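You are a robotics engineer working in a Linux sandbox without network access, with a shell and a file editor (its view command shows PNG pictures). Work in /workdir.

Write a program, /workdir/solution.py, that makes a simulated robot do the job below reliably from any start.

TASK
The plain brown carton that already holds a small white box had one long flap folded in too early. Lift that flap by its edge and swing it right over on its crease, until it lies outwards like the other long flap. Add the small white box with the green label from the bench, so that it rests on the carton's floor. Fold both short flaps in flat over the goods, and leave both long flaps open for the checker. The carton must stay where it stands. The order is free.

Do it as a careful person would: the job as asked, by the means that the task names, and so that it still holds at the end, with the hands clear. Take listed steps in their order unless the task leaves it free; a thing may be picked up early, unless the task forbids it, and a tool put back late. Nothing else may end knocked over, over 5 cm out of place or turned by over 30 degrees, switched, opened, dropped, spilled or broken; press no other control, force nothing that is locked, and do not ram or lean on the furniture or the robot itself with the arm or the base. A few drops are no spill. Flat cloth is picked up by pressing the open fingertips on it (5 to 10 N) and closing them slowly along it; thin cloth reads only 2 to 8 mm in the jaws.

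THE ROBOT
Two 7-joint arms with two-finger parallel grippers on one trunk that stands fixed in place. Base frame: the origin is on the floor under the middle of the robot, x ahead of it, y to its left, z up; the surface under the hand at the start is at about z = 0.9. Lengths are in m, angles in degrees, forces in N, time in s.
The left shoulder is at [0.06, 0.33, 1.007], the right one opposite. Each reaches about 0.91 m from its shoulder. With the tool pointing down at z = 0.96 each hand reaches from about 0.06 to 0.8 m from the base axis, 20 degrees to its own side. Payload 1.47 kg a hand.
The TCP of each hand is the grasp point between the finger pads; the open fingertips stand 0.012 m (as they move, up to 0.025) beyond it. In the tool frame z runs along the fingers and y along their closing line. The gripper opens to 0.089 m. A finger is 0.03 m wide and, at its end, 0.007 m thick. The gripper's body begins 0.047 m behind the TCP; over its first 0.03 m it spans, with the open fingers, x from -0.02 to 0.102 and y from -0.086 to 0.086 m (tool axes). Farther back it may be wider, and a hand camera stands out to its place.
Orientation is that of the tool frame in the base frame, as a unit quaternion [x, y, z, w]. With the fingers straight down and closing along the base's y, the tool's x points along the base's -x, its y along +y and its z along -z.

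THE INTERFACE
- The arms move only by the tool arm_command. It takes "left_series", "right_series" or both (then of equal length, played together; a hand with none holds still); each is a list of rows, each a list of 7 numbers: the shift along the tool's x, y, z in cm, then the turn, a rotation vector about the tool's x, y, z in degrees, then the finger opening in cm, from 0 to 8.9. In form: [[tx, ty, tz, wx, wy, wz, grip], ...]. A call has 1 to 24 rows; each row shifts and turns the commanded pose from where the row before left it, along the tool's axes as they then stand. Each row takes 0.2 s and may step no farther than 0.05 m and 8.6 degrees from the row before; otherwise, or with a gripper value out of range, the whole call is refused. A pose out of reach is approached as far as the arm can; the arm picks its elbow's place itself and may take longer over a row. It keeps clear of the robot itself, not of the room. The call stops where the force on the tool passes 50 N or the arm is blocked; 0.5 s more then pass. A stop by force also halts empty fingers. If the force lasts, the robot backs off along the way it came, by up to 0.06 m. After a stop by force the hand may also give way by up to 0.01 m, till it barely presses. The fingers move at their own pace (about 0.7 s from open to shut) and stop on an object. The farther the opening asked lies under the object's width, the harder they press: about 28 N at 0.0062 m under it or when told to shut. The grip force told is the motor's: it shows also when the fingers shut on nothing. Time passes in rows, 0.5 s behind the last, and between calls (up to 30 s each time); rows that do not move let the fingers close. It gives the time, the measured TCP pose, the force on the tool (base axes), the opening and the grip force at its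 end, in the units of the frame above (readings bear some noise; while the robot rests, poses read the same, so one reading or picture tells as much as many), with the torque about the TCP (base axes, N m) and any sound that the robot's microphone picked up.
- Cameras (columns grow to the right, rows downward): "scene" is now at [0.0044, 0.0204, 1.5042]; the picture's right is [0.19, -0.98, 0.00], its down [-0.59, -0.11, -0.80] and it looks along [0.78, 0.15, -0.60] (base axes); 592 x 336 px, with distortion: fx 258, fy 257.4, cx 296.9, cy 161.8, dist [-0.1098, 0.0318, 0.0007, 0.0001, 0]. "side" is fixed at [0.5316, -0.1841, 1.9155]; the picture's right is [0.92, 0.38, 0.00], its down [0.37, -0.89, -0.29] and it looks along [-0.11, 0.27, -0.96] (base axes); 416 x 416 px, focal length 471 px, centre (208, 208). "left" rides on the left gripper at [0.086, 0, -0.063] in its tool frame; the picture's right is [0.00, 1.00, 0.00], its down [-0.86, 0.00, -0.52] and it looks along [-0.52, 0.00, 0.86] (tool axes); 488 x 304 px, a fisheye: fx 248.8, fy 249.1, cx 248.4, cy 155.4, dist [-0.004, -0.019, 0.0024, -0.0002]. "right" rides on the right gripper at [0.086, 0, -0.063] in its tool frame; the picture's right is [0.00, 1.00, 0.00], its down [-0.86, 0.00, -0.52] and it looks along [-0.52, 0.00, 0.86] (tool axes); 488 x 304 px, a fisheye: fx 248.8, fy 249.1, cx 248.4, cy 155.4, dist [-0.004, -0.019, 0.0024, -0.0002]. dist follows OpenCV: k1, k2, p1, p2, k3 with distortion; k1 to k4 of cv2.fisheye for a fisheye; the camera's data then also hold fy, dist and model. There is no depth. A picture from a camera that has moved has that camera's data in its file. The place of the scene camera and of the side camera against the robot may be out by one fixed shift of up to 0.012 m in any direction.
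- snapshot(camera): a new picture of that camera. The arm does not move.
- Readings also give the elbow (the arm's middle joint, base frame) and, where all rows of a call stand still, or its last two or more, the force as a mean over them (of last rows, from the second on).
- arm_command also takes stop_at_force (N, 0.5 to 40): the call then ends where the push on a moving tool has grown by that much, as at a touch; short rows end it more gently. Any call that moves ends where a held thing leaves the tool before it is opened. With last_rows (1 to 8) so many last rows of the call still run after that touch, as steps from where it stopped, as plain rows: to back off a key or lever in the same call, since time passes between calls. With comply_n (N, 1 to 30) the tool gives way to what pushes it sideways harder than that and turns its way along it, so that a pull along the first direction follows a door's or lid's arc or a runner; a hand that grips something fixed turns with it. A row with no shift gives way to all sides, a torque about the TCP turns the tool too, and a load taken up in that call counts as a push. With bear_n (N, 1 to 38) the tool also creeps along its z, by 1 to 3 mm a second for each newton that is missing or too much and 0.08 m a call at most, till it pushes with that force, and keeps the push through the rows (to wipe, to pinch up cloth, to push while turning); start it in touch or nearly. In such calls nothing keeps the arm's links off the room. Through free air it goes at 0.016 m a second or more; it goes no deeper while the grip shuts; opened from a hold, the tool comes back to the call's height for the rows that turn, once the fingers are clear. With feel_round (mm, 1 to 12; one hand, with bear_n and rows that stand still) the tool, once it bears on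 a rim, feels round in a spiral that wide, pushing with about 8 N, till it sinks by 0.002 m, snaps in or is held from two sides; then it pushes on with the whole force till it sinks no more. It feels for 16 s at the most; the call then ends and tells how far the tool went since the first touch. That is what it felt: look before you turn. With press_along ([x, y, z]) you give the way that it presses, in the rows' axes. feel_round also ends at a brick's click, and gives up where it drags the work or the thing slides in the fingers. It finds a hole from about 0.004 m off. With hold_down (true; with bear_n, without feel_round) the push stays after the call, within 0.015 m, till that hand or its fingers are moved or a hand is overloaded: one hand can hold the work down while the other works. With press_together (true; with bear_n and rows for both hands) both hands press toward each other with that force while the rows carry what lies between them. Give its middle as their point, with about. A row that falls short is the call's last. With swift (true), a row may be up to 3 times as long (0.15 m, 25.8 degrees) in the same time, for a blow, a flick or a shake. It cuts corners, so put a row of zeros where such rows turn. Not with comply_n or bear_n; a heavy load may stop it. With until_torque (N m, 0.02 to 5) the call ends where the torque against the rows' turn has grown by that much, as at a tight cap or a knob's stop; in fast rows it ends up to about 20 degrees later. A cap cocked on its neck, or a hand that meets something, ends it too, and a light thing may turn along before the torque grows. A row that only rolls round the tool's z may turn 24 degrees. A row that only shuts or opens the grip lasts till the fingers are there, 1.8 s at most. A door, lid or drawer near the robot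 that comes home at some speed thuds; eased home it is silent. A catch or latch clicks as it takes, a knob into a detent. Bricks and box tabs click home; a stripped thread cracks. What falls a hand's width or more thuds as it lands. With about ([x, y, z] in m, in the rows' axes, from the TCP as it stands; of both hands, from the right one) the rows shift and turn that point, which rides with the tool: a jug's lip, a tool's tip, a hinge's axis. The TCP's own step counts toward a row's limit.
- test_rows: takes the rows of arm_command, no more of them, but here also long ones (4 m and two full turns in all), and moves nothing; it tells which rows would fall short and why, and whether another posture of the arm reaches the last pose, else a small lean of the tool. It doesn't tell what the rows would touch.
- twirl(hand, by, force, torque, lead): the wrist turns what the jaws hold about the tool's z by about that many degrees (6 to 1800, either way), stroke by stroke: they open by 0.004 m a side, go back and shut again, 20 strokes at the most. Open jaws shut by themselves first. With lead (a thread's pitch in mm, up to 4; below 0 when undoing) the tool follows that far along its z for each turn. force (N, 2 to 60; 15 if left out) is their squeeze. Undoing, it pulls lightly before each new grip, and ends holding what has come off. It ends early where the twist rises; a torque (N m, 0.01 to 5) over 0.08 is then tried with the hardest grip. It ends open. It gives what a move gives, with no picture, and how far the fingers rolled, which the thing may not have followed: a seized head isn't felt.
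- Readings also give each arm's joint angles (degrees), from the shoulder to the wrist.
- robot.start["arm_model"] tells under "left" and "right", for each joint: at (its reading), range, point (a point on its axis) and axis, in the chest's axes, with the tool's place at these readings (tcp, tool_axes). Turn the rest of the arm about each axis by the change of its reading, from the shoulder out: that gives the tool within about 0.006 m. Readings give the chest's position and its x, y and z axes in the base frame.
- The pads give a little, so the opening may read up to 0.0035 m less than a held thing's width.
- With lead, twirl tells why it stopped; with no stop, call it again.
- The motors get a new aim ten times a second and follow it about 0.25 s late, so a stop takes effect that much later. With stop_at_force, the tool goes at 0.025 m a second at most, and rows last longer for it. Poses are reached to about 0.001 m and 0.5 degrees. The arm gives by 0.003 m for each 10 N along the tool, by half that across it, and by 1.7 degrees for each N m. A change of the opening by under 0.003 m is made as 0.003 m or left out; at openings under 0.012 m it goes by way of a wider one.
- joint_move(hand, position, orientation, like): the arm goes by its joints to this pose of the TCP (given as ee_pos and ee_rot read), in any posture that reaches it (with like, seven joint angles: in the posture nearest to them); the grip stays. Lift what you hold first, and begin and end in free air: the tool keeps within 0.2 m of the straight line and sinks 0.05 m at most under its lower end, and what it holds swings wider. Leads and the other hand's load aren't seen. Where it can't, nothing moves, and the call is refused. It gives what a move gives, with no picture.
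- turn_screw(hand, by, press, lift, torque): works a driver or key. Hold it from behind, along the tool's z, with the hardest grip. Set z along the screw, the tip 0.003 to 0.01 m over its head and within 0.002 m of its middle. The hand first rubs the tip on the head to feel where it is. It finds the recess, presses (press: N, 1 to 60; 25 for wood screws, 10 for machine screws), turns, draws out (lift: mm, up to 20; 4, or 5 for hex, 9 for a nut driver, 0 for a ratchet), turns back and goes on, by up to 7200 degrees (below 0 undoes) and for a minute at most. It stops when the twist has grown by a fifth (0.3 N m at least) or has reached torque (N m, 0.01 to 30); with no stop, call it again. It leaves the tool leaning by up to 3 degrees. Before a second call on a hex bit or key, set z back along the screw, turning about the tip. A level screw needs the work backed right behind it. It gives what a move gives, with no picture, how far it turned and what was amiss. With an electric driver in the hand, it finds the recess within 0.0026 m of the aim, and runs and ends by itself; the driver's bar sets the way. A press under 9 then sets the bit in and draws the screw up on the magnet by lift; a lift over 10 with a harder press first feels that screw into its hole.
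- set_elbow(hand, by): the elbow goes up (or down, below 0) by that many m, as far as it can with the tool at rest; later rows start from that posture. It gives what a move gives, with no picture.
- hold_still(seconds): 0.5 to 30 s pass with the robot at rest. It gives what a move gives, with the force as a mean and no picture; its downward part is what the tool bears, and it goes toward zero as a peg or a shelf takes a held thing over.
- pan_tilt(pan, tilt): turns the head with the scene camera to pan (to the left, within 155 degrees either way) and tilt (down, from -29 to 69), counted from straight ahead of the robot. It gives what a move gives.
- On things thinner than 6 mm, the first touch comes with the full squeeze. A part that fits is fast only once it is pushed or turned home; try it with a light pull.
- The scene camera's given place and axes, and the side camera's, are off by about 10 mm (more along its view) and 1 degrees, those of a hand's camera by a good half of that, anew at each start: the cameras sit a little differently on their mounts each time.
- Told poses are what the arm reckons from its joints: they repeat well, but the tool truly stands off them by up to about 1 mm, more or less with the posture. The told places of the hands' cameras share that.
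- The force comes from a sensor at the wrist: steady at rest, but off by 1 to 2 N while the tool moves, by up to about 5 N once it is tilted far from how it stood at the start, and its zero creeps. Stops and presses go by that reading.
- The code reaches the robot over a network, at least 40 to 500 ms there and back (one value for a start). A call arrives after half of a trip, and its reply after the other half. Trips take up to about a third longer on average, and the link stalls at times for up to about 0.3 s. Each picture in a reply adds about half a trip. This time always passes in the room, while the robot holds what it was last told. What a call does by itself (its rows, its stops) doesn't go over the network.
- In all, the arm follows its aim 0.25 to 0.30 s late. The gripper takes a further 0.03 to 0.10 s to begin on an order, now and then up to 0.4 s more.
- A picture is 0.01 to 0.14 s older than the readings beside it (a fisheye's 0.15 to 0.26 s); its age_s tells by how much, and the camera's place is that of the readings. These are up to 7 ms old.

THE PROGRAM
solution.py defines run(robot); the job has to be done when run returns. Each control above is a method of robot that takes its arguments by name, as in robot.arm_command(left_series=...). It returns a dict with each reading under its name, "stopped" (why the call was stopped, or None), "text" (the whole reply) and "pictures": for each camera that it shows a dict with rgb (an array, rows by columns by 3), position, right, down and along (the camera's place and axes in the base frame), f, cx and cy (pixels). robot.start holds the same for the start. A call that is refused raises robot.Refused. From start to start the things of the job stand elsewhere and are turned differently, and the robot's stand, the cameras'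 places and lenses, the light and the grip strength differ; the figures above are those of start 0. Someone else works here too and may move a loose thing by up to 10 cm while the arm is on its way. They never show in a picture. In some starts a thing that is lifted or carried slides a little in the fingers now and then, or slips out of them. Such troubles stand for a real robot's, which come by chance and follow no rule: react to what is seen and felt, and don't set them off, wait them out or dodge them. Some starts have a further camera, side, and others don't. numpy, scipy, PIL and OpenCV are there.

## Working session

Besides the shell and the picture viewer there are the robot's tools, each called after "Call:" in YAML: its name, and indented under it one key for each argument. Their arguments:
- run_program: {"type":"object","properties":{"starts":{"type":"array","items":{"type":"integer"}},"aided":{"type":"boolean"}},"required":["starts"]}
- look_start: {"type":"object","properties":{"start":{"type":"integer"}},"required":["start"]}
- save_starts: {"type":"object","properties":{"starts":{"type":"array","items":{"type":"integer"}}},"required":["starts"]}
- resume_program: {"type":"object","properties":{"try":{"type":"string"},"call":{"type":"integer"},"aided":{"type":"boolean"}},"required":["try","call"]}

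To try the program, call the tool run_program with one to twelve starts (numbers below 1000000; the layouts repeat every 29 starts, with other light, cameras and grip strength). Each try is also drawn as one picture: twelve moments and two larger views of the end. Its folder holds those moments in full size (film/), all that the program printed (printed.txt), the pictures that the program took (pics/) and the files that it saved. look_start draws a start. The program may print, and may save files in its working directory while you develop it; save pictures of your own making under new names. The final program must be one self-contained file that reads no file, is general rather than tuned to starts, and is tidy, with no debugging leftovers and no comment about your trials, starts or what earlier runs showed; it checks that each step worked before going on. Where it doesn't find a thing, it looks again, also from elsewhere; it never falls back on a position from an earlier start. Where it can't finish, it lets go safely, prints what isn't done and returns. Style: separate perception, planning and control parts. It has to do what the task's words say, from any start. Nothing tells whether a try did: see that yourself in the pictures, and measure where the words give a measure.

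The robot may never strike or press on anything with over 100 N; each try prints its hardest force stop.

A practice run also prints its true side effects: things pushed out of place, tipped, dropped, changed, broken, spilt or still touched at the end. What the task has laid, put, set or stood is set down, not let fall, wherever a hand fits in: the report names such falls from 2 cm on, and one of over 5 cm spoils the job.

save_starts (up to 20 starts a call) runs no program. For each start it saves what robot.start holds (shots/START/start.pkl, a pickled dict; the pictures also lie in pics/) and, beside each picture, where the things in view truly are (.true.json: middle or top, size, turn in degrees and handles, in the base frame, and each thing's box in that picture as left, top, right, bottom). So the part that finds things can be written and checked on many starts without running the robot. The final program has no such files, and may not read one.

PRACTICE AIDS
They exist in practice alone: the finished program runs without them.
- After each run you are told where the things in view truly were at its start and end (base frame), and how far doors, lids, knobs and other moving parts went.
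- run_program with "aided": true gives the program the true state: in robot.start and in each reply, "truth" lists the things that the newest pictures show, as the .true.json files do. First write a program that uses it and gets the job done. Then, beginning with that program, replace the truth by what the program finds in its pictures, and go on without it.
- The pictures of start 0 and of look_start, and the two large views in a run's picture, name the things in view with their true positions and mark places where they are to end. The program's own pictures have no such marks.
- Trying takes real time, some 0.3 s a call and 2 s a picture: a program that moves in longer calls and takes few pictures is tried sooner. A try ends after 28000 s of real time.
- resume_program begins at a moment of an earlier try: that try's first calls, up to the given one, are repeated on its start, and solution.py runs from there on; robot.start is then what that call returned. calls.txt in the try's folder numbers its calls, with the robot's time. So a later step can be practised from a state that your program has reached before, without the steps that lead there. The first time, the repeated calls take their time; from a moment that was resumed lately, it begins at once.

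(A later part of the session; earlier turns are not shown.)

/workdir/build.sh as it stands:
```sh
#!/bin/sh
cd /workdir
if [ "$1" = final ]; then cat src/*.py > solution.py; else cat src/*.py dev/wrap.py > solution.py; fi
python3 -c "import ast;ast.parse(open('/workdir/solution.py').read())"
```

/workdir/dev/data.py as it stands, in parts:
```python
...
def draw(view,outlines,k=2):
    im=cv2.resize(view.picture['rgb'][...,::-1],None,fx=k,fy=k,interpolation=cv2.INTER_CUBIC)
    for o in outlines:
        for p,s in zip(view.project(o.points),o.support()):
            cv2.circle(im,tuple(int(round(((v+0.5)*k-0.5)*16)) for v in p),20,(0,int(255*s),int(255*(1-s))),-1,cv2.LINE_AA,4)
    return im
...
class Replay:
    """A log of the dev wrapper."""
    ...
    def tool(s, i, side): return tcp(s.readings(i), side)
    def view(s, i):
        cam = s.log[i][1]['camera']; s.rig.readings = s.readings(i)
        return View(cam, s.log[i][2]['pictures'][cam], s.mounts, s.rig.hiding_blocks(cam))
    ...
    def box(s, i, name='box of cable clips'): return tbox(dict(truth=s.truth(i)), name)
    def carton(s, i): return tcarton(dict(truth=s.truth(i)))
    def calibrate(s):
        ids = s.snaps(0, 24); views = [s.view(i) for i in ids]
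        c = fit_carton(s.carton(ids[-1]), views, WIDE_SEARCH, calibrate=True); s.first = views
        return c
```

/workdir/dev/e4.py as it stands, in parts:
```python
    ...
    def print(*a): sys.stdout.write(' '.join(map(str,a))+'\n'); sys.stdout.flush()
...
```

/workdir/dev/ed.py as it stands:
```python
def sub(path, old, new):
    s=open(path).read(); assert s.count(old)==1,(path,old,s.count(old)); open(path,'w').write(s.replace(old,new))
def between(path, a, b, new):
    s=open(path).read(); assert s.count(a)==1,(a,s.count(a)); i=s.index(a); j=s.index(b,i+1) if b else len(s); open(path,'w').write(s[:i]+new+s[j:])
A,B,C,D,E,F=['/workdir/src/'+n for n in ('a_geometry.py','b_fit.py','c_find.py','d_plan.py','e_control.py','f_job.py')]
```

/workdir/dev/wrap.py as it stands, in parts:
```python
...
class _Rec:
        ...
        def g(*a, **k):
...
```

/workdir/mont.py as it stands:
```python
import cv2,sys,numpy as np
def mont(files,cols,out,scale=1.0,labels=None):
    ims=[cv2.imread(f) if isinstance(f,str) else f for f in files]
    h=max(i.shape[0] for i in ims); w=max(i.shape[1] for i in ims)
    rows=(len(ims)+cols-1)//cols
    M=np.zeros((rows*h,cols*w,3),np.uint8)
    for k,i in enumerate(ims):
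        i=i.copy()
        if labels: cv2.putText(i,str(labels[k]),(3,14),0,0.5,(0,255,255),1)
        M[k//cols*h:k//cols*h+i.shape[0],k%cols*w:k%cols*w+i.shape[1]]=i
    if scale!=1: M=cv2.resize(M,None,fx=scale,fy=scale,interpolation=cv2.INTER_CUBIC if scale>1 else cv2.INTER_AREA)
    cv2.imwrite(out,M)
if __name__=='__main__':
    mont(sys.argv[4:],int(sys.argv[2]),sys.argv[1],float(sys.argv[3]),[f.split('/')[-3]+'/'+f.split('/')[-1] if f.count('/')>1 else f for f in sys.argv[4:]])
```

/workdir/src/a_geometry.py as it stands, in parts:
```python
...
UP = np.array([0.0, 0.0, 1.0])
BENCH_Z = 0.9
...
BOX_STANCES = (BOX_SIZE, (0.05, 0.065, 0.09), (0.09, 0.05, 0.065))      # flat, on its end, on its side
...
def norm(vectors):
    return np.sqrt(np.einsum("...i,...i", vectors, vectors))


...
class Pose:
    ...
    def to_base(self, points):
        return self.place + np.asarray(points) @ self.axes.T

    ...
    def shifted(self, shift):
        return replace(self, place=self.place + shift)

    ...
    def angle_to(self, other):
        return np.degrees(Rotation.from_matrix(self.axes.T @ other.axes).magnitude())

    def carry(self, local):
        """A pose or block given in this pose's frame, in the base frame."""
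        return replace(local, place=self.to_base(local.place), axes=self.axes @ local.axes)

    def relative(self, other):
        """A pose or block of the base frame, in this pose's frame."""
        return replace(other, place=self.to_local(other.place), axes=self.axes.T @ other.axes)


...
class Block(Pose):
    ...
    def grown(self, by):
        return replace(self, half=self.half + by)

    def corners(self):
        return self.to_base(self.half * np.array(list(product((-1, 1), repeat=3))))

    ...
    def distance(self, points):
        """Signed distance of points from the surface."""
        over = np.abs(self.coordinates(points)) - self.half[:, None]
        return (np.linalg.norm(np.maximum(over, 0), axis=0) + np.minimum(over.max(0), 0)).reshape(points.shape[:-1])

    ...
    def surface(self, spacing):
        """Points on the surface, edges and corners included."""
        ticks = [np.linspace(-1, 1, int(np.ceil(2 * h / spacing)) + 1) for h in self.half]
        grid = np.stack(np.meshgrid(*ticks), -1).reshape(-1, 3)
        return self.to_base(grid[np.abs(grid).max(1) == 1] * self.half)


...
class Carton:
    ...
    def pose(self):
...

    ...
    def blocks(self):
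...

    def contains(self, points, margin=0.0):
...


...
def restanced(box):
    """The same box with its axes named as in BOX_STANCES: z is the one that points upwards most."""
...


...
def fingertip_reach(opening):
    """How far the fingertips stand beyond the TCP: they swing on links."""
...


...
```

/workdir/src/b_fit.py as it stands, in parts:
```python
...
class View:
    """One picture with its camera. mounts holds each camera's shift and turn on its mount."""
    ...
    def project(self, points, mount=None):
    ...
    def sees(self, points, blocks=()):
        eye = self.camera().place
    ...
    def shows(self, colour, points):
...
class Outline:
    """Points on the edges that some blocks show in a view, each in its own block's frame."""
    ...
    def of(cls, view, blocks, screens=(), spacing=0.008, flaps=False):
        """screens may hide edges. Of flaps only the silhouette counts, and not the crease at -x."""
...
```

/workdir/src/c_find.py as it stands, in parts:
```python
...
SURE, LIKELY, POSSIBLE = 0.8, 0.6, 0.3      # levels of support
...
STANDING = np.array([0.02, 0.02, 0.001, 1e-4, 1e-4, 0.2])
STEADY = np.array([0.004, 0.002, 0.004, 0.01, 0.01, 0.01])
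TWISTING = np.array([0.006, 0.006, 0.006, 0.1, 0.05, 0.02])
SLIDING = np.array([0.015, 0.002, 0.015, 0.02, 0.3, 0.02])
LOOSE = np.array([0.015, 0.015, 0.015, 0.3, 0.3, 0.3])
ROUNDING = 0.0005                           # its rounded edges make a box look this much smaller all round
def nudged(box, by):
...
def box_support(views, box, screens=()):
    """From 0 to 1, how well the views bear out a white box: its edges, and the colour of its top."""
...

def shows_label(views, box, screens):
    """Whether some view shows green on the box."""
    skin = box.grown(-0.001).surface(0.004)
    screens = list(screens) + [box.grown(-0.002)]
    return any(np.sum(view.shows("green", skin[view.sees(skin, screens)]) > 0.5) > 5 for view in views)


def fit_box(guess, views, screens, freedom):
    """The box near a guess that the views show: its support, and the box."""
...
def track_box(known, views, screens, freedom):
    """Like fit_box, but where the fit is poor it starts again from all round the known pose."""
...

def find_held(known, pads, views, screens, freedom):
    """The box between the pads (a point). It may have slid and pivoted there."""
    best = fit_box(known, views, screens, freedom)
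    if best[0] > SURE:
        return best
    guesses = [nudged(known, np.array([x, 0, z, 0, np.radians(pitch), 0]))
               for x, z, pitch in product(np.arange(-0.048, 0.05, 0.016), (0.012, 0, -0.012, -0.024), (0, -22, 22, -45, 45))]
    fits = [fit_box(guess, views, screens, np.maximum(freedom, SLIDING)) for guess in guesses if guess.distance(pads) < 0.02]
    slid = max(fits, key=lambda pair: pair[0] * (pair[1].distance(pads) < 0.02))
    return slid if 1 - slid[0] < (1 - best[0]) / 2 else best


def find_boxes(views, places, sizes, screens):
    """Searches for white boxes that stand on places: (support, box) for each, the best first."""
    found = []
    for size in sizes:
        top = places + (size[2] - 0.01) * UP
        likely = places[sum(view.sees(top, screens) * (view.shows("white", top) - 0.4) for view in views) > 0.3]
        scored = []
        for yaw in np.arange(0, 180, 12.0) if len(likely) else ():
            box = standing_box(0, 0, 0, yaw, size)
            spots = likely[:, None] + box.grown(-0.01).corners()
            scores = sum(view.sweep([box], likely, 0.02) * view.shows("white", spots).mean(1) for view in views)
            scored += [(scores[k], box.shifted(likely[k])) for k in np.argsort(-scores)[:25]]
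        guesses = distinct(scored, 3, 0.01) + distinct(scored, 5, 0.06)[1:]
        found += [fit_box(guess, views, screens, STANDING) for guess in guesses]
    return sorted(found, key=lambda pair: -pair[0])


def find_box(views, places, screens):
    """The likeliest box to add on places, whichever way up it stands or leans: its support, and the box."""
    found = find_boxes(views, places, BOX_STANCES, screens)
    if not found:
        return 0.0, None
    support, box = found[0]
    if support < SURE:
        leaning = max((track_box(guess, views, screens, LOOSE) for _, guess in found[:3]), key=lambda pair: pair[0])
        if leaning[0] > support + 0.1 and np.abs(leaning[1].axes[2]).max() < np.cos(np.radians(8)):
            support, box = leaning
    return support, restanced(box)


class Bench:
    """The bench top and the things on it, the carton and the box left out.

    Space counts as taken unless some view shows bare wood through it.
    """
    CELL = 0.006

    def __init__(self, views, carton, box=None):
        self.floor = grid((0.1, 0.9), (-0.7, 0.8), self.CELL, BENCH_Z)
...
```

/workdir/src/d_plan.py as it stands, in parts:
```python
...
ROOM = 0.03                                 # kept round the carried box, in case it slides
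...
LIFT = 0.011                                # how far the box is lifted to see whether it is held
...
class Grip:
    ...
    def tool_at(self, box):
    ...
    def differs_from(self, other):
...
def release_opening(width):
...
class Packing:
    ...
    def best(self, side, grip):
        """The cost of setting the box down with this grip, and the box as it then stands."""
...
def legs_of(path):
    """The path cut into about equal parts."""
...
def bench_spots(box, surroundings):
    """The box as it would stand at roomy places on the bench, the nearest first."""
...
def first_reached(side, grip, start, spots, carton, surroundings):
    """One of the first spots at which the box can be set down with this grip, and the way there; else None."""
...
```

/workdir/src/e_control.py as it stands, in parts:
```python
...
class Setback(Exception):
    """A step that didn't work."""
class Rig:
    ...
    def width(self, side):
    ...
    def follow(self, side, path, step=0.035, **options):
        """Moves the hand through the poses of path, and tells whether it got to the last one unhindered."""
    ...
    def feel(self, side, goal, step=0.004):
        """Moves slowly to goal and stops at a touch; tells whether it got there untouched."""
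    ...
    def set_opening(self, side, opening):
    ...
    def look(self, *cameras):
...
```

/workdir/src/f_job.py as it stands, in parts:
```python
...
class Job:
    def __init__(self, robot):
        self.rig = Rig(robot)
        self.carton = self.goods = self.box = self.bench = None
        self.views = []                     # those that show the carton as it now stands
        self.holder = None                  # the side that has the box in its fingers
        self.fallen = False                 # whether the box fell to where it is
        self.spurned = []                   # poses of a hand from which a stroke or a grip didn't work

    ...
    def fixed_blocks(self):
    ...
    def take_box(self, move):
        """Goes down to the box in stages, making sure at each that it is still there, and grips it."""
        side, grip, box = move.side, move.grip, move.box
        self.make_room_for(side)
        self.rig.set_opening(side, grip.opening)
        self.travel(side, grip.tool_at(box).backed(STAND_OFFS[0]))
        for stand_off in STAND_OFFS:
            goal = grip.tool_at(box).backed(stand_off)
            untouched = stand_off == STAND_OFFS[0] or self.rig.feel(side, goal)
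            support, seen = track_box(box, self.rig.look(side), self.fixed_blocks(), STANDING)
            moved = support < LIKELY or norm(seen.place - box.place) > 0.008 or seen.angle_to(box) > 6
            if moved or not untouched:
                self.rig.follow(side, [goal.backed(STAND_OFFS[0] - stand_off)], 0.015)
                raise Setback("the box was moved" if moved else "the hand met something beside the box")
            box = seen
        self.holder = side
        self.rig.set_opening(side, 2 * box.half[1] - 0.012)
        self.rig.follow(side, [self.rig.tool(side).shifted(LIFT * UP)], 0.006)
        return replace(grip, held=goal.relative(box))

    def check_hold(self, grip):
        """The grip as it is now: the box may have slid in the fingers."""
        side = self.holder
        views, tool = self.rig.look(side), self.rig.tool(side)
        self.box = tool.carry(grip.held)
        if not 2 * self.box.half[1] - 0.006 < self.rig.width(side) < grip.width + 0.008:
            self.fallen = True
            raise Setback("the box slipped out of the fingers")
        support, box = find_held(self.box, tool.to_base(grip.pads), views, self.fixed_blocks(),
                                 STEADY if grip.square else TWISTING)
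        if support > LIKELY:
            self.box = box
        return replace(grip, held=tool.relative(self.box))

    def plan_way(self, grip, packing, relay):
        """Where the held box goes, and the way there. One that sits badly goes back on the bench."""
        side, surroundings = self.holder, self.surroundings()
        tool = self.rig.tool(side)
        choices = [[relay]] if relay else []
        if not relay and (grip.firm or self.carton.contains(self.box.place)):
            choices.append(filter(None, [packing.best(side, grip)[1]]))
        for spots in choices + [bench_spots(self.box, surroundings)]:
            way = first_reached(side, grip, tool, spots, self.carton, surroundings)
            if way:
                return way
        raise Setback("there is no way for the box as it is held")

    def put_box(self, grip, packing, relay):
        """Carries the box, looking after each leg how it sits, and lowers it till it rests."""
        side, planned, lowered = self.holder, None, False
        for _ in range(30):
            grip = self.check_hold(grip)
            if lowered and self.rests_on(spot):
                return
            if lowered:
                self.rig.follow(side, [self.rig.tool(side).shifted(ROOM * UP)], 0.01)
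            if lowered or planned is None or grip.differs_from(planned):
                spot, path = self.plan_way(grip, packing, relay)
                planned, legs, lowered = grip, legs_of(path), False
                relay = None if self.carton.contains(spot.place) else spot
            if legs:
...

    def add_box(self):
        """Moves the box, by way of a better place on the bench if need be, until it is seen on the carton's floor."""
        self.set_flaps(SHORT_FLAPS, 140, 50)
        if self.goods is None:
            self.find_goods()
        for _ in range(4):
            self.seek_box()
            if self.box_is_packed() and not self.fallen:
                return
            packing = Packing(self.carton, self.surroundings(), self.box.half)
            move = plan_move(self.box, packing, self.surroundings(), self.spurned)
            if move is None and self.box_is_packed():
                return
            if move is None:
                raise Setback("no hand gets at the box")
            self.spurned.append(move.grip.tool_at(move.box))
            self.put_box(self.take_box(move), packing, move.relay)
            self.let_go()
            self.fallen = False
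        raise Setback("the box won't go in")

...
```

```bash
cd /workdir; cat > dev/t33.py <<'E'
from data import *
run=sys.argv[1]; R=Replay(run); R.calibrate(); ims=[]
for i in map(int,sys.argv[2:]):
    v=R.view(i); side=v.name; tool=R.tool(i,side); b=R.box(i); scr=R.carton(i).blocks()
    s0,b0=fit_box(b,[v],scr,STEADY)
    s1,b1=find_held(b,tool.place,[v],scr,STEADY)
    print(i,'steady %.3f'%s0,(b0.place-b.place),'held %.3f'%s1,b1.place-b.place,b1.angle_to(b))
    ims.append(np.hstack([draw(v,[Outline.of(v,[x.grown(-ROUNDING)],scr,0.005)],2)[:,160:800] for x in (b0,b1)]))
cv2.imwrite('v/a.png',np.vstack(ims))
E
timeout 300 python3 -u dev/t33.py 013_start47 96
```

```text
96 steady 0.770 [-0.    -0.002  0.001] held 0.909 [-0.019 -0.025 -0.013] 42.98408155272913
```

View /workdir/v/a.png

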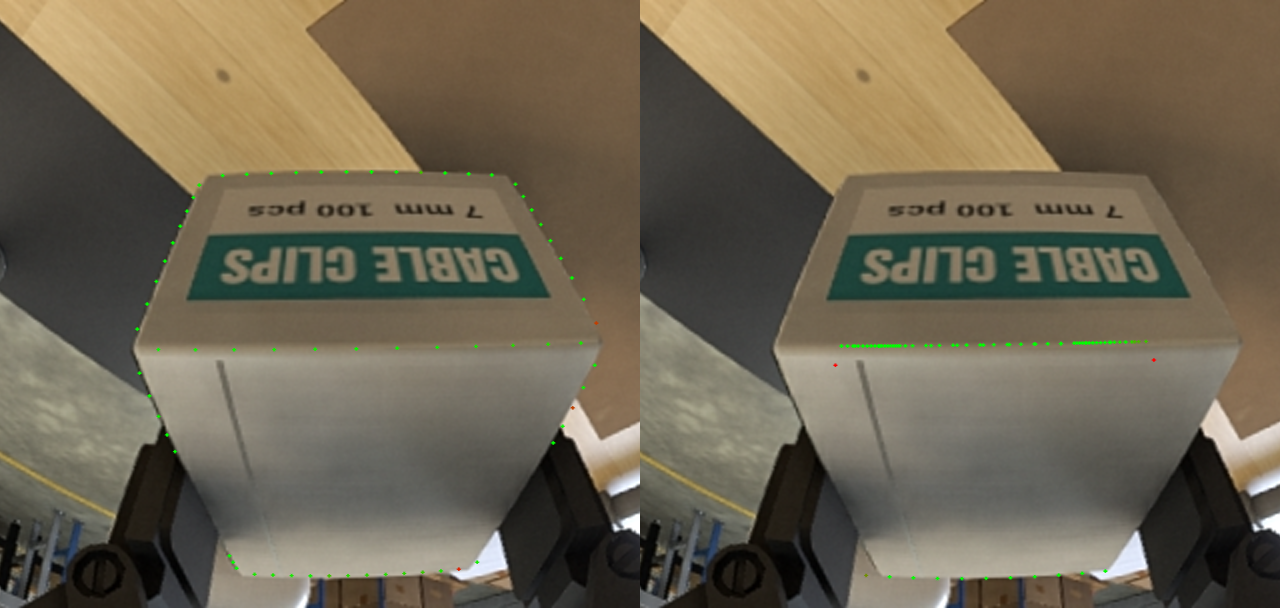

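```bash
cd /workdir; grep -A1 "find_box ->" runs/013_start47/out.txt | grep -v "^--" | paste - - | sed 's/  */ /g; s/(.\..s)//g; s/#[0-9]* shows_label//' | awk '{print}' | sort -t'[' -k2 -r | cut -c1-110 | head -24; grep "take_box\|STOP" runs/013_start47/out.txt | cut -c1-200
```

```text
 #57 find_box -> [0.889, Box([0.4057, 0.0365, 0.925] y4 tilt0 h50)] 	  -> True 
 #612 find_box -> [0.811, Box([0.5306, -0.2443, 0.9628] y91 tilt12 h50)] 	  -> False 
 #679 find_box -> [0.772, Box([0.5264, -0.2445, 0.9628] y91 tilt9 h50)] 	  -> False 
 #656 find_box -> [0.760, Box([0.5266, -0.2425, 0.9644] y91 tilt15 h50)] 	  -> False 
 #634 find_box -> [0.758, Box([0.5266, -0.2446, 0.9637] y91 tilt9 h50)] 	  -> False 
 #226 find_box -> [0.707, Box([0.5153, -0.2463, 0.9661] y90 tilt8 h50)] 	  -> False 
 #553 find_box -> [0.664, Box([0.5214, -0.2372, 0.9557] y88 tilt11 h50)] 	  -> False 
 #204 find_box -> [0.644, Box([0.2223, 0.5074, 0.936] y86 tilt22 h50)] 	  -> False 
 #536 find_box -> [0.640, Box([0.2224, 0.5066, 0.9369] y87 tilt20 h50)] 	  -> False 
 #365 find_box -> [0.626, Box([0.222, 0.5077, 0.9356] y85 tilt22 h50)] 	  -> False 
 #476 find_box -> [0.579, Box([0.7418, 0.2122, 0.9565] y38 tilt12 h65)] 	  -> False 
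 #257 find_box -> [0.574, Box([0.5167, -0.261, 0.989] y-0 tilt0 h50)] 	  -> False 
 #590 find_box -> [0.556, Box([0.5165, -0.261, 0.989] y-0 tilt0 h50)] 	  -> False 
 #416 find_box -> [0.543, Box([0.5165, -0.2612, 0.989] y-0 tilt0 h50)] 	  -> False 
 #280 find_box -> [0.528, Box([0.5246, -0.2475, 0.989] y89 tilt0 h50)] 	  -> False 
 #304 find_box -> [0.521, Box([0.7167, 0.2004, 0.9318] y38 tilt9 h50)] 	  -> False 
 #371 find_box -> [0.513, Box([0.2054, 0.2718, 0.9337] y-1 tilt21 h50)] 	  -> False 
 #210 find_box -> [0.494, Box([0.2166, 0.2822, 0.9353] y87 tilt12 h65)] 	  -> False 
 #543 find_box -> [0.475, Box([0.2156, 0.0586, 0.9266] y93 tilt16 h50)] 	  -> False 
 #521 find_box -> [0.447, Box([0.7403, 0.2141, 0.925] y38 tilt0 h50)] 	  -> False 
 #122 find_box -> [0.436, Box([0.1826, -0.2789, 0.9434] y143 tilt22 h90)] 	  -> False 
 #386 find_box -> [0.434, Box([0.4939, -0.2456, 0.989] y96 tilt0 h50)] 	  -> False 
 #251 find_box -> [0.432, Box([0.5328, -0.235, 0.989] y90 tilt0 h50)] 	  -> False 
 #189 find_box -> [0.430, Box([0.7448, 0.2076, 0.9325] y38 tilt0 h65)] 	  -> False 
#57 t97 > take_box Move(right Grip([0.0052, 0.0, 0.0182] z[0.21, 0.0, -0.98] o0.089 c1.0) P([0.407, 0.037, 0.944] y4 z[0.21, 0.01, -0.98]) relay=None)
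      #97 STOP right stopped in row 20 (right hand): the force on the tool changed by as mu [0.3313, -0.1221, 1.0522] [0.3, -0.4, 0.1] 0.064 []
      #99 STOP right  [0.3307, -0.1228, 1.1025] [0.0, -0.3, 0.2] 0.0725 ['heard: thud, thud']
#416 t786 > take_box Move(left Grip([-0.0169, 0.0, 0.0157] z[-0.21, 0.0, -0.98] o0.089 c2.5) P([0.228, 0.515, 0.957] y-98 z[-0.24, 0.48, -0.85]) relay=None)
  !! take_box: the box was moved
```

```bash
cd /workdir; python3 - <<'E'
exec(open('/workdir/dev/ed.py').read())
sub(C,'''def shows_label''','''def explained(view, box, screens):
    """The length of the box's edges that the view bears out, less the length that it doesn't (px)."""
    outline = Outline.of(view, [box.grown(-ROUNDING)], screens, 0.005)
    lengths = norm(view.project(outline.points + 0.005 * outline.tangents) - view.project(outline.points))
    return lengths @ (2 * outline.support() - 1)


def shows_label''')
between(C,'def find_held','def find_boxes','''def find_held(known, pads, view, screens, freedom):
    """The box between the pads (a point). It may have slid and pivoted there."""
    support, steady = fit_box(known, [view], screens, freedom)
    if support > SURE:
        return steady
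    guesses = [nudged(known, np.array([x, 0, z, 0, np.radians(pitch), 0])) for x, z, pitch
               in product(np.arange(-0.048, 0.05, 0.016), (0.012, 0, -0.012, -0.024), (0, -22, 22, -45, 45))]
    fits = [fit_box(guess, [view], screens, np.maximum(freedom, SLIDING))
            for guess in guesses if guess.distance(pads) < 0.02]
    options = [(1.25 * explained(view, steady, screens), steady if support > POSSIBLE else known)]
    options += [(explained(view, box, screens), box) for support, box in fits
                if support > LIKELY and box.distance(pads) < 0.02]
    return max(options, key=lambda pair: pair[0])[1]


''')
between(C,'def find_box(','class Bench','''def find_box(views, places, screens):
    """The likeliest box to add on places, whichever way up it stands or leans: its support, and the box."""
    found = find_boxes(views, places, BOX_STANCES, screens)
    if not found:
        return 0.0, None
    if found[0][0] < SURE:
        loose = [track_box(guess, views, screens, LOOSE) for _, guess in found[:3]]
        found += [(support - 0.1, box) for support, box in loose if can_lean(box, screens)]
    support, box = max(found, key=lambda pair: pair[0])
    return support, restanced(box)


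def can_lean(box, blocks):
    """Whether the box is tilted, and sticks neither in the bench nor in the blocks."""
    skin = box.surface(0.01)
    depth = max(BENCH_Z - skin[:, 2].min(), *(-block.distance(skin).min() for block in blocks))
    return np.abs(box.axes[2]).max() < np.cos(np.radians(7)) and depth < 0.005


''')
between(F,'    def check_hold','    def add_box','''    def check_hold(self, grip):
        """The grip as it is now: the box may have slid in the fingers."""
        side = self.holder
        (view,), tool = self.rig.look(side), self.rig.tool(side)
        self.box = tool.carry(grip.held)
        if not 2 * self.box.half[1] - 0.006 < self.rig.width(side) < grip.width + 0.008:
            self.fallen = True
            raise Setback("the box slipped out of the fingers")
        self.box = find_held(self.box, tool.to_base(grip.pads), view, self.fixed_blocks(),
                             STEADY if grip.square else TWISTING)
        return replace(grip, held=tool.relative(self.box))

    def plan_way(self, grip, packing, relay):
        """Where the held box goes, and the way there. One that sits badly goes back on the bench."""
        side, surroundings = self.holder, self.surroundings()
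        tool = self.rig.tool(side)
        choices = [[relay]] if relay else []
        if not relay and (grip.firm or self.carton.contains(self.box.place)):
            choices.append(list(filter(None, [packing.best(side, grip)[1]])))
        for spots, rise in product(choices + [bench_spots(self.box, surroundings)], (0, ROOM, 2 * ROOM)):
            way = first_reached(side, grip, tool.shifted(rise * UP), spots, self.carton, surroundings)
            if way:
                return way[0], [tool] + way[1]
        raise Setback("there is no way for the box as it is held")

    def put_box(self, grip, packing, relay):
        """Carries the box, looking after each leg how it sits, and lowers it till it rests."""
        side, planned, lowered = self.holder, None, False
        for _ in range(30):
            grip = self.check_hold(grip)
            if lowered and self.rests_on(spot):
                self.trail, self.fallen = [], False
                return
            if lowered:
                self.rig.follow(side, [self.rig.tool(side).shifted(ROOM * UP)], 0.01)
            if lowered or planned is None or grip.differs_from(planned):
                spot, path = self.plan_way(grip, packing, relay)
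                planned, legs, lowered = grip, legs_of(path), False
                relay = None if self.carton.contains(spot.place) else spot
            if not legs:
                lowered = True
                if self.rig.feel(side, grip.tool_at(spot).shifted(0.012 * UP)):
                    self.rig.feel(side, grip.tool_at(spot).shifted(-0.008 * UP), 0.0015)
            elif self.rig.follow(side, legs[0], 0.025):
                self.trail += legs.pop(0)
            else:
                planned = None
        raise Setback("the box can't be set down")

    def rests_on(self, spot):
        return self.box.corners()[:, 2].min() < spot.corners()[:, 2].min() + 0.006 and self.box.angle_to(spot) < 20

    def let_go(self):
        """Opens the fingers and lifts them clear. A box that isn't set down goes back the way it came."""
        side, rig = self.holder, self.rig
        if side is None:
            return
        if self.trail and rig.width(side) > rig.openings[side] + 0.005:
            rig.follow(side, self.trail[::-1], 0.025)
            rig.feel(side, self.trail[0].shifted(-2 * (ROOM + LIFT) * UP), 0.002)
        self.holder, self.trail = None, []
        rig.set_opening(side, release_opening(rig.width(side) + 0.001))
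        tool = rig.tool(side)
        out = np.cross(tool.axes[:, 1], np.cross(UP, tool.axes[:, 1]))
        rig.follow(side, [tool.shifted(0.05 * out)], 0.005, stop_at_force=8)

''')
sub(F,'''            self.let_go()
            self.fallen = False
''','''            self.let_go()
''')
sub(F,'''        self.holder = side
        self.rig.set_opening(side, 2 * box.half[1] - 0.012)
        self.rig.follow(side, [self.rig.tool(side).shifted(LIFT * UP)], 0.006)
''','''        self.holder, self.trail = side, [goal.shifted(LIFT * UP)]
        self.rig.set_opening(side, 2 * box.half[1] - 0.012)
        self.rig.follow(side, self.trail, 0.006)
''')
sub(F,'''        self.fallen = False                 #''','''        self.trail = []                     # the way that it has come since it took the box up
        self.fallen = False                 #''')
E
./build.sh
cat > dev/mkheld.py <<'E'
from data import *
import re
out=[]
if os.path.exists('/workdir/dev/held.pkl'): out=pickle.load(open('/workdir/dev/held.pkl','rb'))
done={o['run'] for o in out}
for d in sorted(glob.glob('/workdir/runs/'+sys.argv[1])):
    run=d.split('/')[-1]
    if run in done or not os.path.exists(d+'/log.pkl'): continue
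    ids=[int(m.group(1)) for l in open(d+'/out.txt') for m in [re.search(r'#(\d+) find_held.*tilt([0-2])$',l.strip())] if m]
    ids+= [int(m.group(1)) for l in open(d+'/out.txt') for m in [re.search(r'#(\d+) find_held.*tilt[0-2]\.0$',l.strip())] if m]
    if not ids: continue
    R=Replay(run); R.calibrate()
    for i in ids:
        v=R.view(i); out.append(dict(run=run,i=i,name=v.name,pic=v.picture,mounts=dict(R.mounts),blocks=v.robot_blocks,tool=R.tool(i,v.name),box=R.box(i),carton=R.carton(i)))
    print(run,len(ids))
pickle.dump(out,open('/workdir/dev/held.pkl','wb'))
E
timeout 550 python3 -u dev/mkheld.py '0[01][0239]_*' | tr '\n' ' '
```

```text
010_start10 18 010_start11 9 010_start12 10 010_start6 13 010_start7 14 010_start8 10 012_start13 12 012_start14 11 012_start15 12 012_start16 9 012_start17 15 012_start7 10 013_start47 8 013_start48 10 013_start49 14 013_start50 14 013_start52 11 
```

```bash
cd /workdir; python3 - <<'E'
exec(open('/workdir/dev/ed.py').read())
sub(F,'''            rig.follow(side, self.trail[::-1], 0.025)
            rig.feel(side, self.trail[0].shifted(-2 * (ROOM + LIFT) * UP), 0.002)
''','''            rig.follow(side, [pose.shifted(ROOM * UP) for pose in self.trail[::-1]], 0.025)
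            rig.feel(side, self.trail[0].shifted(-ROOM * UP), 0.002)
''')
E
cat > dev/t34.py <<'E'
from data import *
H=pickle.load(open('/workdir/dev/held.pkl','rb')); mode=sys.argv[1]; rng=np.random.default_rng(int(sys.argv[3]) if len(sys.argv)>3 else 0)
part=int(sys.argv[2]); errs=[]; low=0
for h in H[part::2] if mode=='same' else H[part::4]:
    v=View(h['name'],h['pic'],h['mounts'],h['blocks']); b=h['box']; tool=h['tool']; scr=h['carton'].blocks()
    if abs(b.axes[:,1]@tool.axes[:,1])<0.95 or b.distance(tool.place)>0.01: continue
    pads=tool.to_base((0,0,fingertip_reach(0.065)-0.01))
    if mode=='same':
        known=b; s,st=fit_box(b,[v],scr,STEADY)
        if s>SURE: continue
        low+=1
    else:
        for _ in range(50):
            big=rng.random()<0.4
            n=np.array([rng.uniform(-1,1)*(0.04 if big else 0.012),0,rng.uniform(-0.003,0.015),0,np.radians(rng.uniform(-1,1)*(40 if big else 12)),0])
            known=nudged(b,n)
            if known.distance(pads)<0.0: break
    r=find_held(known,pads,v,scr,STEADY); e=(norm(r.place-b.place),r.angle_to(b)); errs.append(e)
    if e[0]>0.004 or e[1]>4: print(h['run'],h['i'],'err %.4f %.1f'%e,'prior off %.4f %.1f'%(norm(known.place-b.place),known.angle_to(b)),'expl true %.0f got %.0f'%(explained(v,fit_box(b,[v],scr,STEADY)[1],scr),explained(v,r,scr)),'sup %.2f'%box_support([v],r.grown(-ROUNDING),scr))
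print(mode,len(errs),'of',len(H)//2,np.percentile(errs,[50,90,100],axis=0).round(4).tolist())
E
(timeout 500 python3 -u dev/t34.py same 0; timeout 400 python3 -u dev/t34.py slid 0) > /tmp/o0 2>&1 & (timeout 500 python3 -u dev/t34.py same 1; timeout 400 python3 -u dev/t34.py slid 1) > /tmp/o1 2>&1; wait; cat /tmp/o0 /tmp/o1
```

```text
010_start7 85 err 0.0115 3.0 prior off 0.0000 0.0 expl true 85 got 235 sup 0.75
013_start49 91 err 0.0022 4.5 prior off 0.0000 0.0 expl true 321 got 418 sup 0.71
013_start50 112 err 0.0097 17.1 prior off 0.0000 0.0 expl true 266 got 392 sup 0.78
same 12 of 100 [[0.0023, 0.3536], [0.009, 4.3066], [0.0115, 17.15]]
010_start10 99 err 0.0065 13.1 prior off 0.0127 5.5 expl true 582 got 400 sup 0.81
010_start10 142 err 0.0025 5.3 prior off 0.0151 7.8 expl true 513 got 467 sup 0.77
010_start11 70 err 0.0031 7.1 prior off 0.0314 11.8 expl true 528 got 411 sup 0.76
010_start12 81 err 0.0031 6.1 prior off 0.0189 15.2 expl true 556 got 425 sup 0.75
010_start12 95 err 0.0286 15.0 prior off 0.0167 3.4 expl true 490 got 515 sup 0.72
010_start6 73 err 0.0169 26.4 prior off 0.0088 3.9 expl true 382 got 293 sup 0.67
010_start7 119 err 0.0048 5.0 prior off 0.0110 8.4 expl true 268 got 255 sup 0.95
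010_start8 65 err 0.0043 6.4 prior off 0.0138 35.4 expl true 527 got 418 sup 0.71
010_start8 77 err 0.0032 6.8 prior off 0.0326 34.2 expl true 623 got 481 sup 0.74
010_start8 89 err 0.0026 6.8 prior off 0.0125 1.8 expl true 497 got 530 sup 0.83
012_start13 81 err 0.0025 7.6 prior off 0.0184 1.0 expl true 589 got 488 sup 0.87
012_start13 93 err 0.0016 5.0 prior off 0.0065 6.9 expl true 477 got 479 sup 0.74
012_start14 111 err 0.0022 5.3 prior off 0.0229 37.4 expl true 453 got 493 sup 0.77
012_start14 123 err 0.0023 5.5 prior off 0.0326 36.6 expl true 492 got 487 sup 0.75
012_start15 118 err 0.0015 6.4 prior off 0.0131 10.2 expl true 589 got 511 sup 0.76
012_start15 130 err 0.0029 6.6 prior off 0.0059 34.5 expl true 558 got 518 sup 0.83
012_start16 85 err 0.0025 6.4 prior off 0.0158 0.3 expl true 477 got 501 sup 0.77
012_start17 151 err 0.0043 0.9 prior off 0.0026 2.1 expl true 419 got 366 sup 0.79
013_start47 78 err 0.0024 7.6 prior off 0.0101 7.7 expl true 750 got 488 sup 0.79
013_start48 73 err 0.0019 6.0 prior off 0.0124 16.2 expl true 409 got 415 sup 0.83
013_start49 91 err 0.0034 5.7 prior off 0.0032 11.9 expl true 321 got 431 sup 0.73
013_start50 112 err 0.0094 17.4 prior off 0.0061 4.1 expl true 266 got 375 sup 0.78
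013_start52 84 err 0.0088 16.4 prior off 0.0177 1.7 expl true 319 got 483 sup 0.74
slid 50 of 100 [[0.0025, 1.1174], [0.005, 8.1832], [0.0286, 26.3774]]
012_start15 115 err 0.0041 0.2 prior off 0.0000 0.0 expl true 405 got 405 sup 0.79
013_start50 115 err 0.0096 17.2 prior off 0.0000 0.0 expl true 245 got 385 sup 0.69
same 7 of 100 [[0.0027, 0.2475], [0.0063, 7.193], [0.0096, 17.1835]]
010_start10 89 err 0.0021 4.3 prior off 0.0060 11.6 expl true 643 got 471 sup 0.85
010_start10 133 err 0.0084 15.8 prior off 0.0157 11.9 expl true 480 got 440 sup 0.81
010_start11 73 err 0.0033 7.2 prior off 0.0314 11.8 expl true 513 got 392 sup 0.74
010_start12 84 err 0.0096 17.0 prior off 0.0189 15.2 expl true 437 got 423 sup 0.66
010_start6 76 err 0.0165 26.7 prior off 0.0088 3.9 expl true 387 got 304 sup 0.70
010_start6 88 err 0.0175 26.8 prior off 0.0312 9.9 expl true 220 got 313 sup 0.67
010_start6 102 err 0.0091 2.0 prior off 0.0289 20.9 expl true 411 got 423 sup 0.76
010_start7 155 err 0.0021 6.3 prior off 0.0072 10.8 expl true 343 got 440 sup 0.77
012_start13 84 err 0.0022 5.4 prior off 0.0184 1.0 expl true 613 got 488 sup 0.77
012_start14 114 err 0.0020 7.6 prior off 0.0229 37.4 expl true 402 got 477 sup 0.80
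012_start15 109 err 0.0127 22.0 prior off 0.0400 25.8 expl true 583 got 376 sup 0.65
012_start16 76 err 0.0153 66.9 prior off 0.0202 37.7 expl true 325 got 447 sup 0.63
012_start16 88 err 0.0094 18.6 prior off 0.0158 0.3 expl true 552 got 498 sup 0.67
012_start17 116 err 0.0060 11.6 prior off 0.0154 5.0 expl true 426 got 318 sup 0.79
013_start47 81 err 0.0027 8.0 prior off 0.0101 7.7 expl true 740 got 517 sup 0.80
013_start49 70 err 0.0230 102.7 prior off 0.0081 38.1 expl true 556 got 472 sup 0.68
013_start49 82 err 0.0026 6.1 prior off 0.0049 8.7 expl true 410 got 436 sup 0.80
013_start50 115 err 0.0089 17.1 prior off 0.0175 6.0 expl true 245 got 383 sup 0.71
013_start50 127 err 0.0036 4.6 prior off 0.0061 4.1 expl true 596 got 431 sup 0.84
013_start52 75 err 0.0079 10.1 prior off 0.0090 9.8 expl true 545 got 472 sup 0.87
slid 49 of 100 [[0.0025, 1.4073], [0.0102, 19.2682], [0.023, 102.6825]]
```

```bash
cd /workdir; python3 - <<'E'
exec(open('/workdir/dev/ed.py').read())
between(C,'def shows_label','def fit_box','''def label_of(view, box, screens):
    """For each point of the box's skin, whether the view shows green there."""
    skin = box.surface(0.002)
    return (view.shows("green", skin) > 0.5) & view.sees(skin, list(screens) + [box.grown(-0.001)])


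''')
between(C,'def find_held','def find_boxes','''def find_held(known, label, pads, view, screens, freedom):
    """The box between the pads (a point). It may have slid and pivoted there since its label was noted."""
    def likeness(box):
        green = label_of(view, box, screens)
        return 2 * np.sum(green & label) / (green.sum() + label.sum() + 20)

    support, steady = fit_box(known, [view], screens, freedom)
    if support > SURE or likeness(steady) > SURE:
        return steady
    guesses = [nudged(known, np.array([x, 0, z, 0, np.radians(pitch), 0])) for x, z, pitch
               in product(np.arange(-0.048, 0.05, 0.016), (0.012, 0, -0.012, -0.024), (0, -22, 22, -45, 45))]
    fits = [fit_box(guess, [view], screens, np.maximum(freedom, SLIDING))
            for guess in guesses if guess.distance(pads) < 0.02]
    options = [steady] + [box for support, box in fits if support > POSSIBLE and box.distance(pads) < 0.02]
    return max(options, key=lambda box: explained(view, box, screens) + 600 * likeness(box) + 100 * (box is steady))


''')
E
cat > dev/mkheld.py <<'E'
from data import *
import re
out=[]
if os.path.exists('/workdir/dev/held2.pkl'): out=pickle.load(open('/workdir/dev/held2.pkl','rb'))
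done={o['run'] for o in out}
for d in sorted(glob.glob('/workdir/runs/'+sys.argv[1])):
    run=d.split('/')[-1]
    if run in done or not os.path.exists(d+'/log.pkl'): continue
    R=None; ref=None
    def rec(i):
        v=R.view(i); return dict(run=run,i=i,name=v.name,pic=v.picture,mounts=dict(R.mounts),blocks=v.robot_blocks,tool=R.tool(i,v.name),box=R.box(i),carton=R.carton(i))
    for l in open(d+'/out.txt'):
        m=re.search(r'#(\d+) track_box',l)
        if m: ref=int(m.group(1)); refrec=None
        m=re.search(r'#(\d+) find_held.*tilt[0-2](\.0)?$',l.strip())
        if m:
            if R is None: R=Replay(run); R.calibrate()
            refrec=refrec or rec(ref)
            out.append(dict(rec(int(m.group(1))),ref=refrec))
pickle.dump(out,open('/workdir/dev/held2.pkl','wb')); print(len(out))
E
rm dev/held.pkl; timeout 550 python3 -u dev/mkheld.py '01[023]_*'
cat > dev/t35.py <<'E'
from data import *
H=pickle.load(open('/workdir/dev/held2.pkl','rb')); V=lambda h:View(h['name'],h['pic'],h['mounts'],h['blocks']); last=None
for h in H:
    r=h['ref']; scr=h['carton'].blocks()
    if r is not last:
        rb=fit_box(r['box'],[V(r)],scr,STANDING)[1]; label=label_of(V(r),rb,scr); last=r; print('\n',h['run'],label.sum(),end=': ')
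    v=V(h); s,b=fit_box(h['box'],[v],scr,STEADY); g=label_of(v,b,scr)
    print('%.2f/%.2f'%(s,2*np.sum(g&label)/(g.sum()+label.sum()+20)),end=' ')
E
timeout 300 python3 -u dev/t35.py
```

```text
200

 010_start10 42: 0.92/0.36 
 010_start10 46: 0.96/0.47 0.96/0.53 0.97/0.49 0.96/0.52 
 010_start10 68: 0.98/0.13 0.92/0.07 0.89/0.00 0.89/0.00 0.88/0.11 0.86/0.17 0.91/0.18 0.89/0.17 0.90/0.20 0.83/0.20 0.90/0.19 0.96/0.19 0.91/0.19 
 010_start11 151: 0.89/0.90 0.91/0.81 0.91/0.81 0.89/0.80 0.89/0.79 0.87/0.81 0.92/0.80 0.98/0.76 0.78/0.76 
 010_start12 163: 0.89/0.86 0.89/0.83 0.87/0.81 0.89/0.88 0.85/0.83 0.87/0.87 0.85/0.83 0.90/0.81 0.94/0.81 0.84/0.69 
 010_start6 169: 0.98/0.85 0.98/0.86 0.97/0.67 0.94/0.66 0.96/0.68 0.94/0.76 0.91/0.74 0.94/0.76 0.88/0.80 0.90/0.82 0.88/0.81 0.98/0.76 0.88/0.08 
 010_start7 8: 0.71/0.00 
 010_start7 202: 0.97/0.91 0.83/0.90 
 010_start7 148: 0.91/0.85 0.86/0.82 0.83/0.77 0.89/0.80 0.84/0.79 0.81/0.77 0.84/0.75 0.87/0.74 0.94/0.69 0.98/0.66 0.81/0.80 
 010_start8 161: 0.86/0.77 0.88/0.74 0.87/0.74 0.87/0.79 0.91/0.75 0.85/0.73 0.84/0.72 0.89/0.77 0.95/0.73 0.79/0.79 
 012_start13 168: 0.95/0.85 0.97/0.88 0.96/0.87 0.91/0.85 0.88/0.27 0.86/0.78 0.78/0.85 0.83/0.83 0.89/0.79 0.95/0.80 0.96/0.79 0.90/0.82 
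 012_start14 3: 0.88/0.07 0.87/0.12 0.88/0.04 0.85/0.03 0.86/0.03 0.87/0.03 0.84/0.02 0.91/0.02 0.96/0.02 0.97/0.02 0.89/0.03 
 012_start15 127: 0.98/0.27 0.97/0.26 0.79/0.28 0.89/0.28 0.88/0.22 0.79/0.24 0.87/0.26 0.90/0.24 0.92/0.25 0.95/0.24 0.99/0.26 0.76/0.27 
 012_start16 178: 0.88/0.85 0.87/0.86 0.87/0.86 0.88/0.83 0.89/0.84 0.91/0.83 0.97/0.83 0.99/0.81 0.76/0.79 
 012_start17 160: 0.98/0.81 0.96/0.76 0.95/0.68 0.96/0.68 0.94/0.66 0.92/0.64 0.96/0.62 0.95/0.67 0.93/0.65 0.85/0.77 0.91/0.78 0.94/0.76 0.94/0.73 0.97/0.76 0.81/0.40 
 012_start7 147: 0.93/0.87 0.91/0.83 0.92/0.81 0.92/0.78 0.89/0.78 0.83/0.73 0.93/0.70 0.96/0.67 0.97/0.67 0.81/0.80 
 013_start47 194: 0.95/0.90 0.87/0.87 0.86/0.90 0.85/0.87 0.86/0.85 0.91/0.85 0.82/0.86 0.77/0.78 
 013_start48 158: 0.85/0.87 0.81/0.82 0.85/0.83 0.79/0.82 0.81/0.81 0.79/0.80 0.87/0.79 0.93/0.75 0.98/0.75 0.84/0.75 
 013_start49 15: 0.91/0.18 0.88/0.05 0.88/0.00 0.92/0.22 0.86/0.15 0.83/0.15 0.77/0.13 0.74/0.13 0.78/0.12 0.81/0.12 0.88/0.12 0.96/0.10 0.97/0.10 0.79/0.13 
 013_start50 147: 0.84/0.85 0.83/0.71 0.81/0.68 0.80/0.76 
 013_start50 143: 0.78/0.89 0.73/0.80 0.73/0.73 0.79/0.78 0.81/0.77 0.85/0.82 0.91/0.77 0.98/0.74 0.98/0.71 0.82/0.72 
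 013_start52 93: 0.94/0.72 0.91/0.72 0.89/0.65 0.84/0.64 0.85/0.60 0.85/0.56 0.83/0.56 0.92/0.53 0.95/0.51 0.99/0.50 0.84/0.61 
```

```bash
cd /workdir; cat > dev/t33.py <<'E'
from data import *
H=pickle.load(open('/workdir/dev/held2.pkl','rb')); V=lambda h:View(h['name'],h['pic'],h['mounts'],h['blocks']); ims=[]
for key in sys.argv[1:]:
    run,i=key.split(':'); h=[h for h in H if h['run']==run and h['i']==int(i)][0]; v=V(h); b=h['box']; scr=h['carton'].blocks()
    s0,b0=fit_box(b,[v],scr,STEADY); pads=h['tool'].to_base((0,0,0.01))
    import __main__; keep=SURE; globals()['SURE']=2
    b1=find_held(b,label_of(v,b,scr)*False,pads,v,scr,STEADY); globals()['SURE']=keep
    print(key,'steady %.3f'%s0,(b0.place-b.place),b1.place-b.place,b1.angle_to(b))
    ims.append(np.vstack([draw(v,[Outline.of(v,[x.grown(-ROUNDING)],scr,0.005)],2)[60:,200:780] for x in (b0,b1)]))
cv2.imwrite('v/a.png',cv2.resize(np.hstack(ims),None,fx=0.8,fy=0.8,interpolation=cv2.INTER_AREA))
E
timeout 300 python3 -u dev/t33.py 013_start50:112 013_start49:91 010_start7:85
```

```text
013_start50:112 steady 0.725 [-0.001 -0.001 -0.001] [-0.003 -0.001  0.009] 17.14995855460227
013_start49:91 steady 0.743 [-0.002 -0.001 -0.   ] [-0.002 -0.001 -0.   ] 0.20169492990177676
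010_start7:85 steady 0.710 [ 0.     0.    -0.002] [0.001 0.003 0.011] 2.9802024757675194
```

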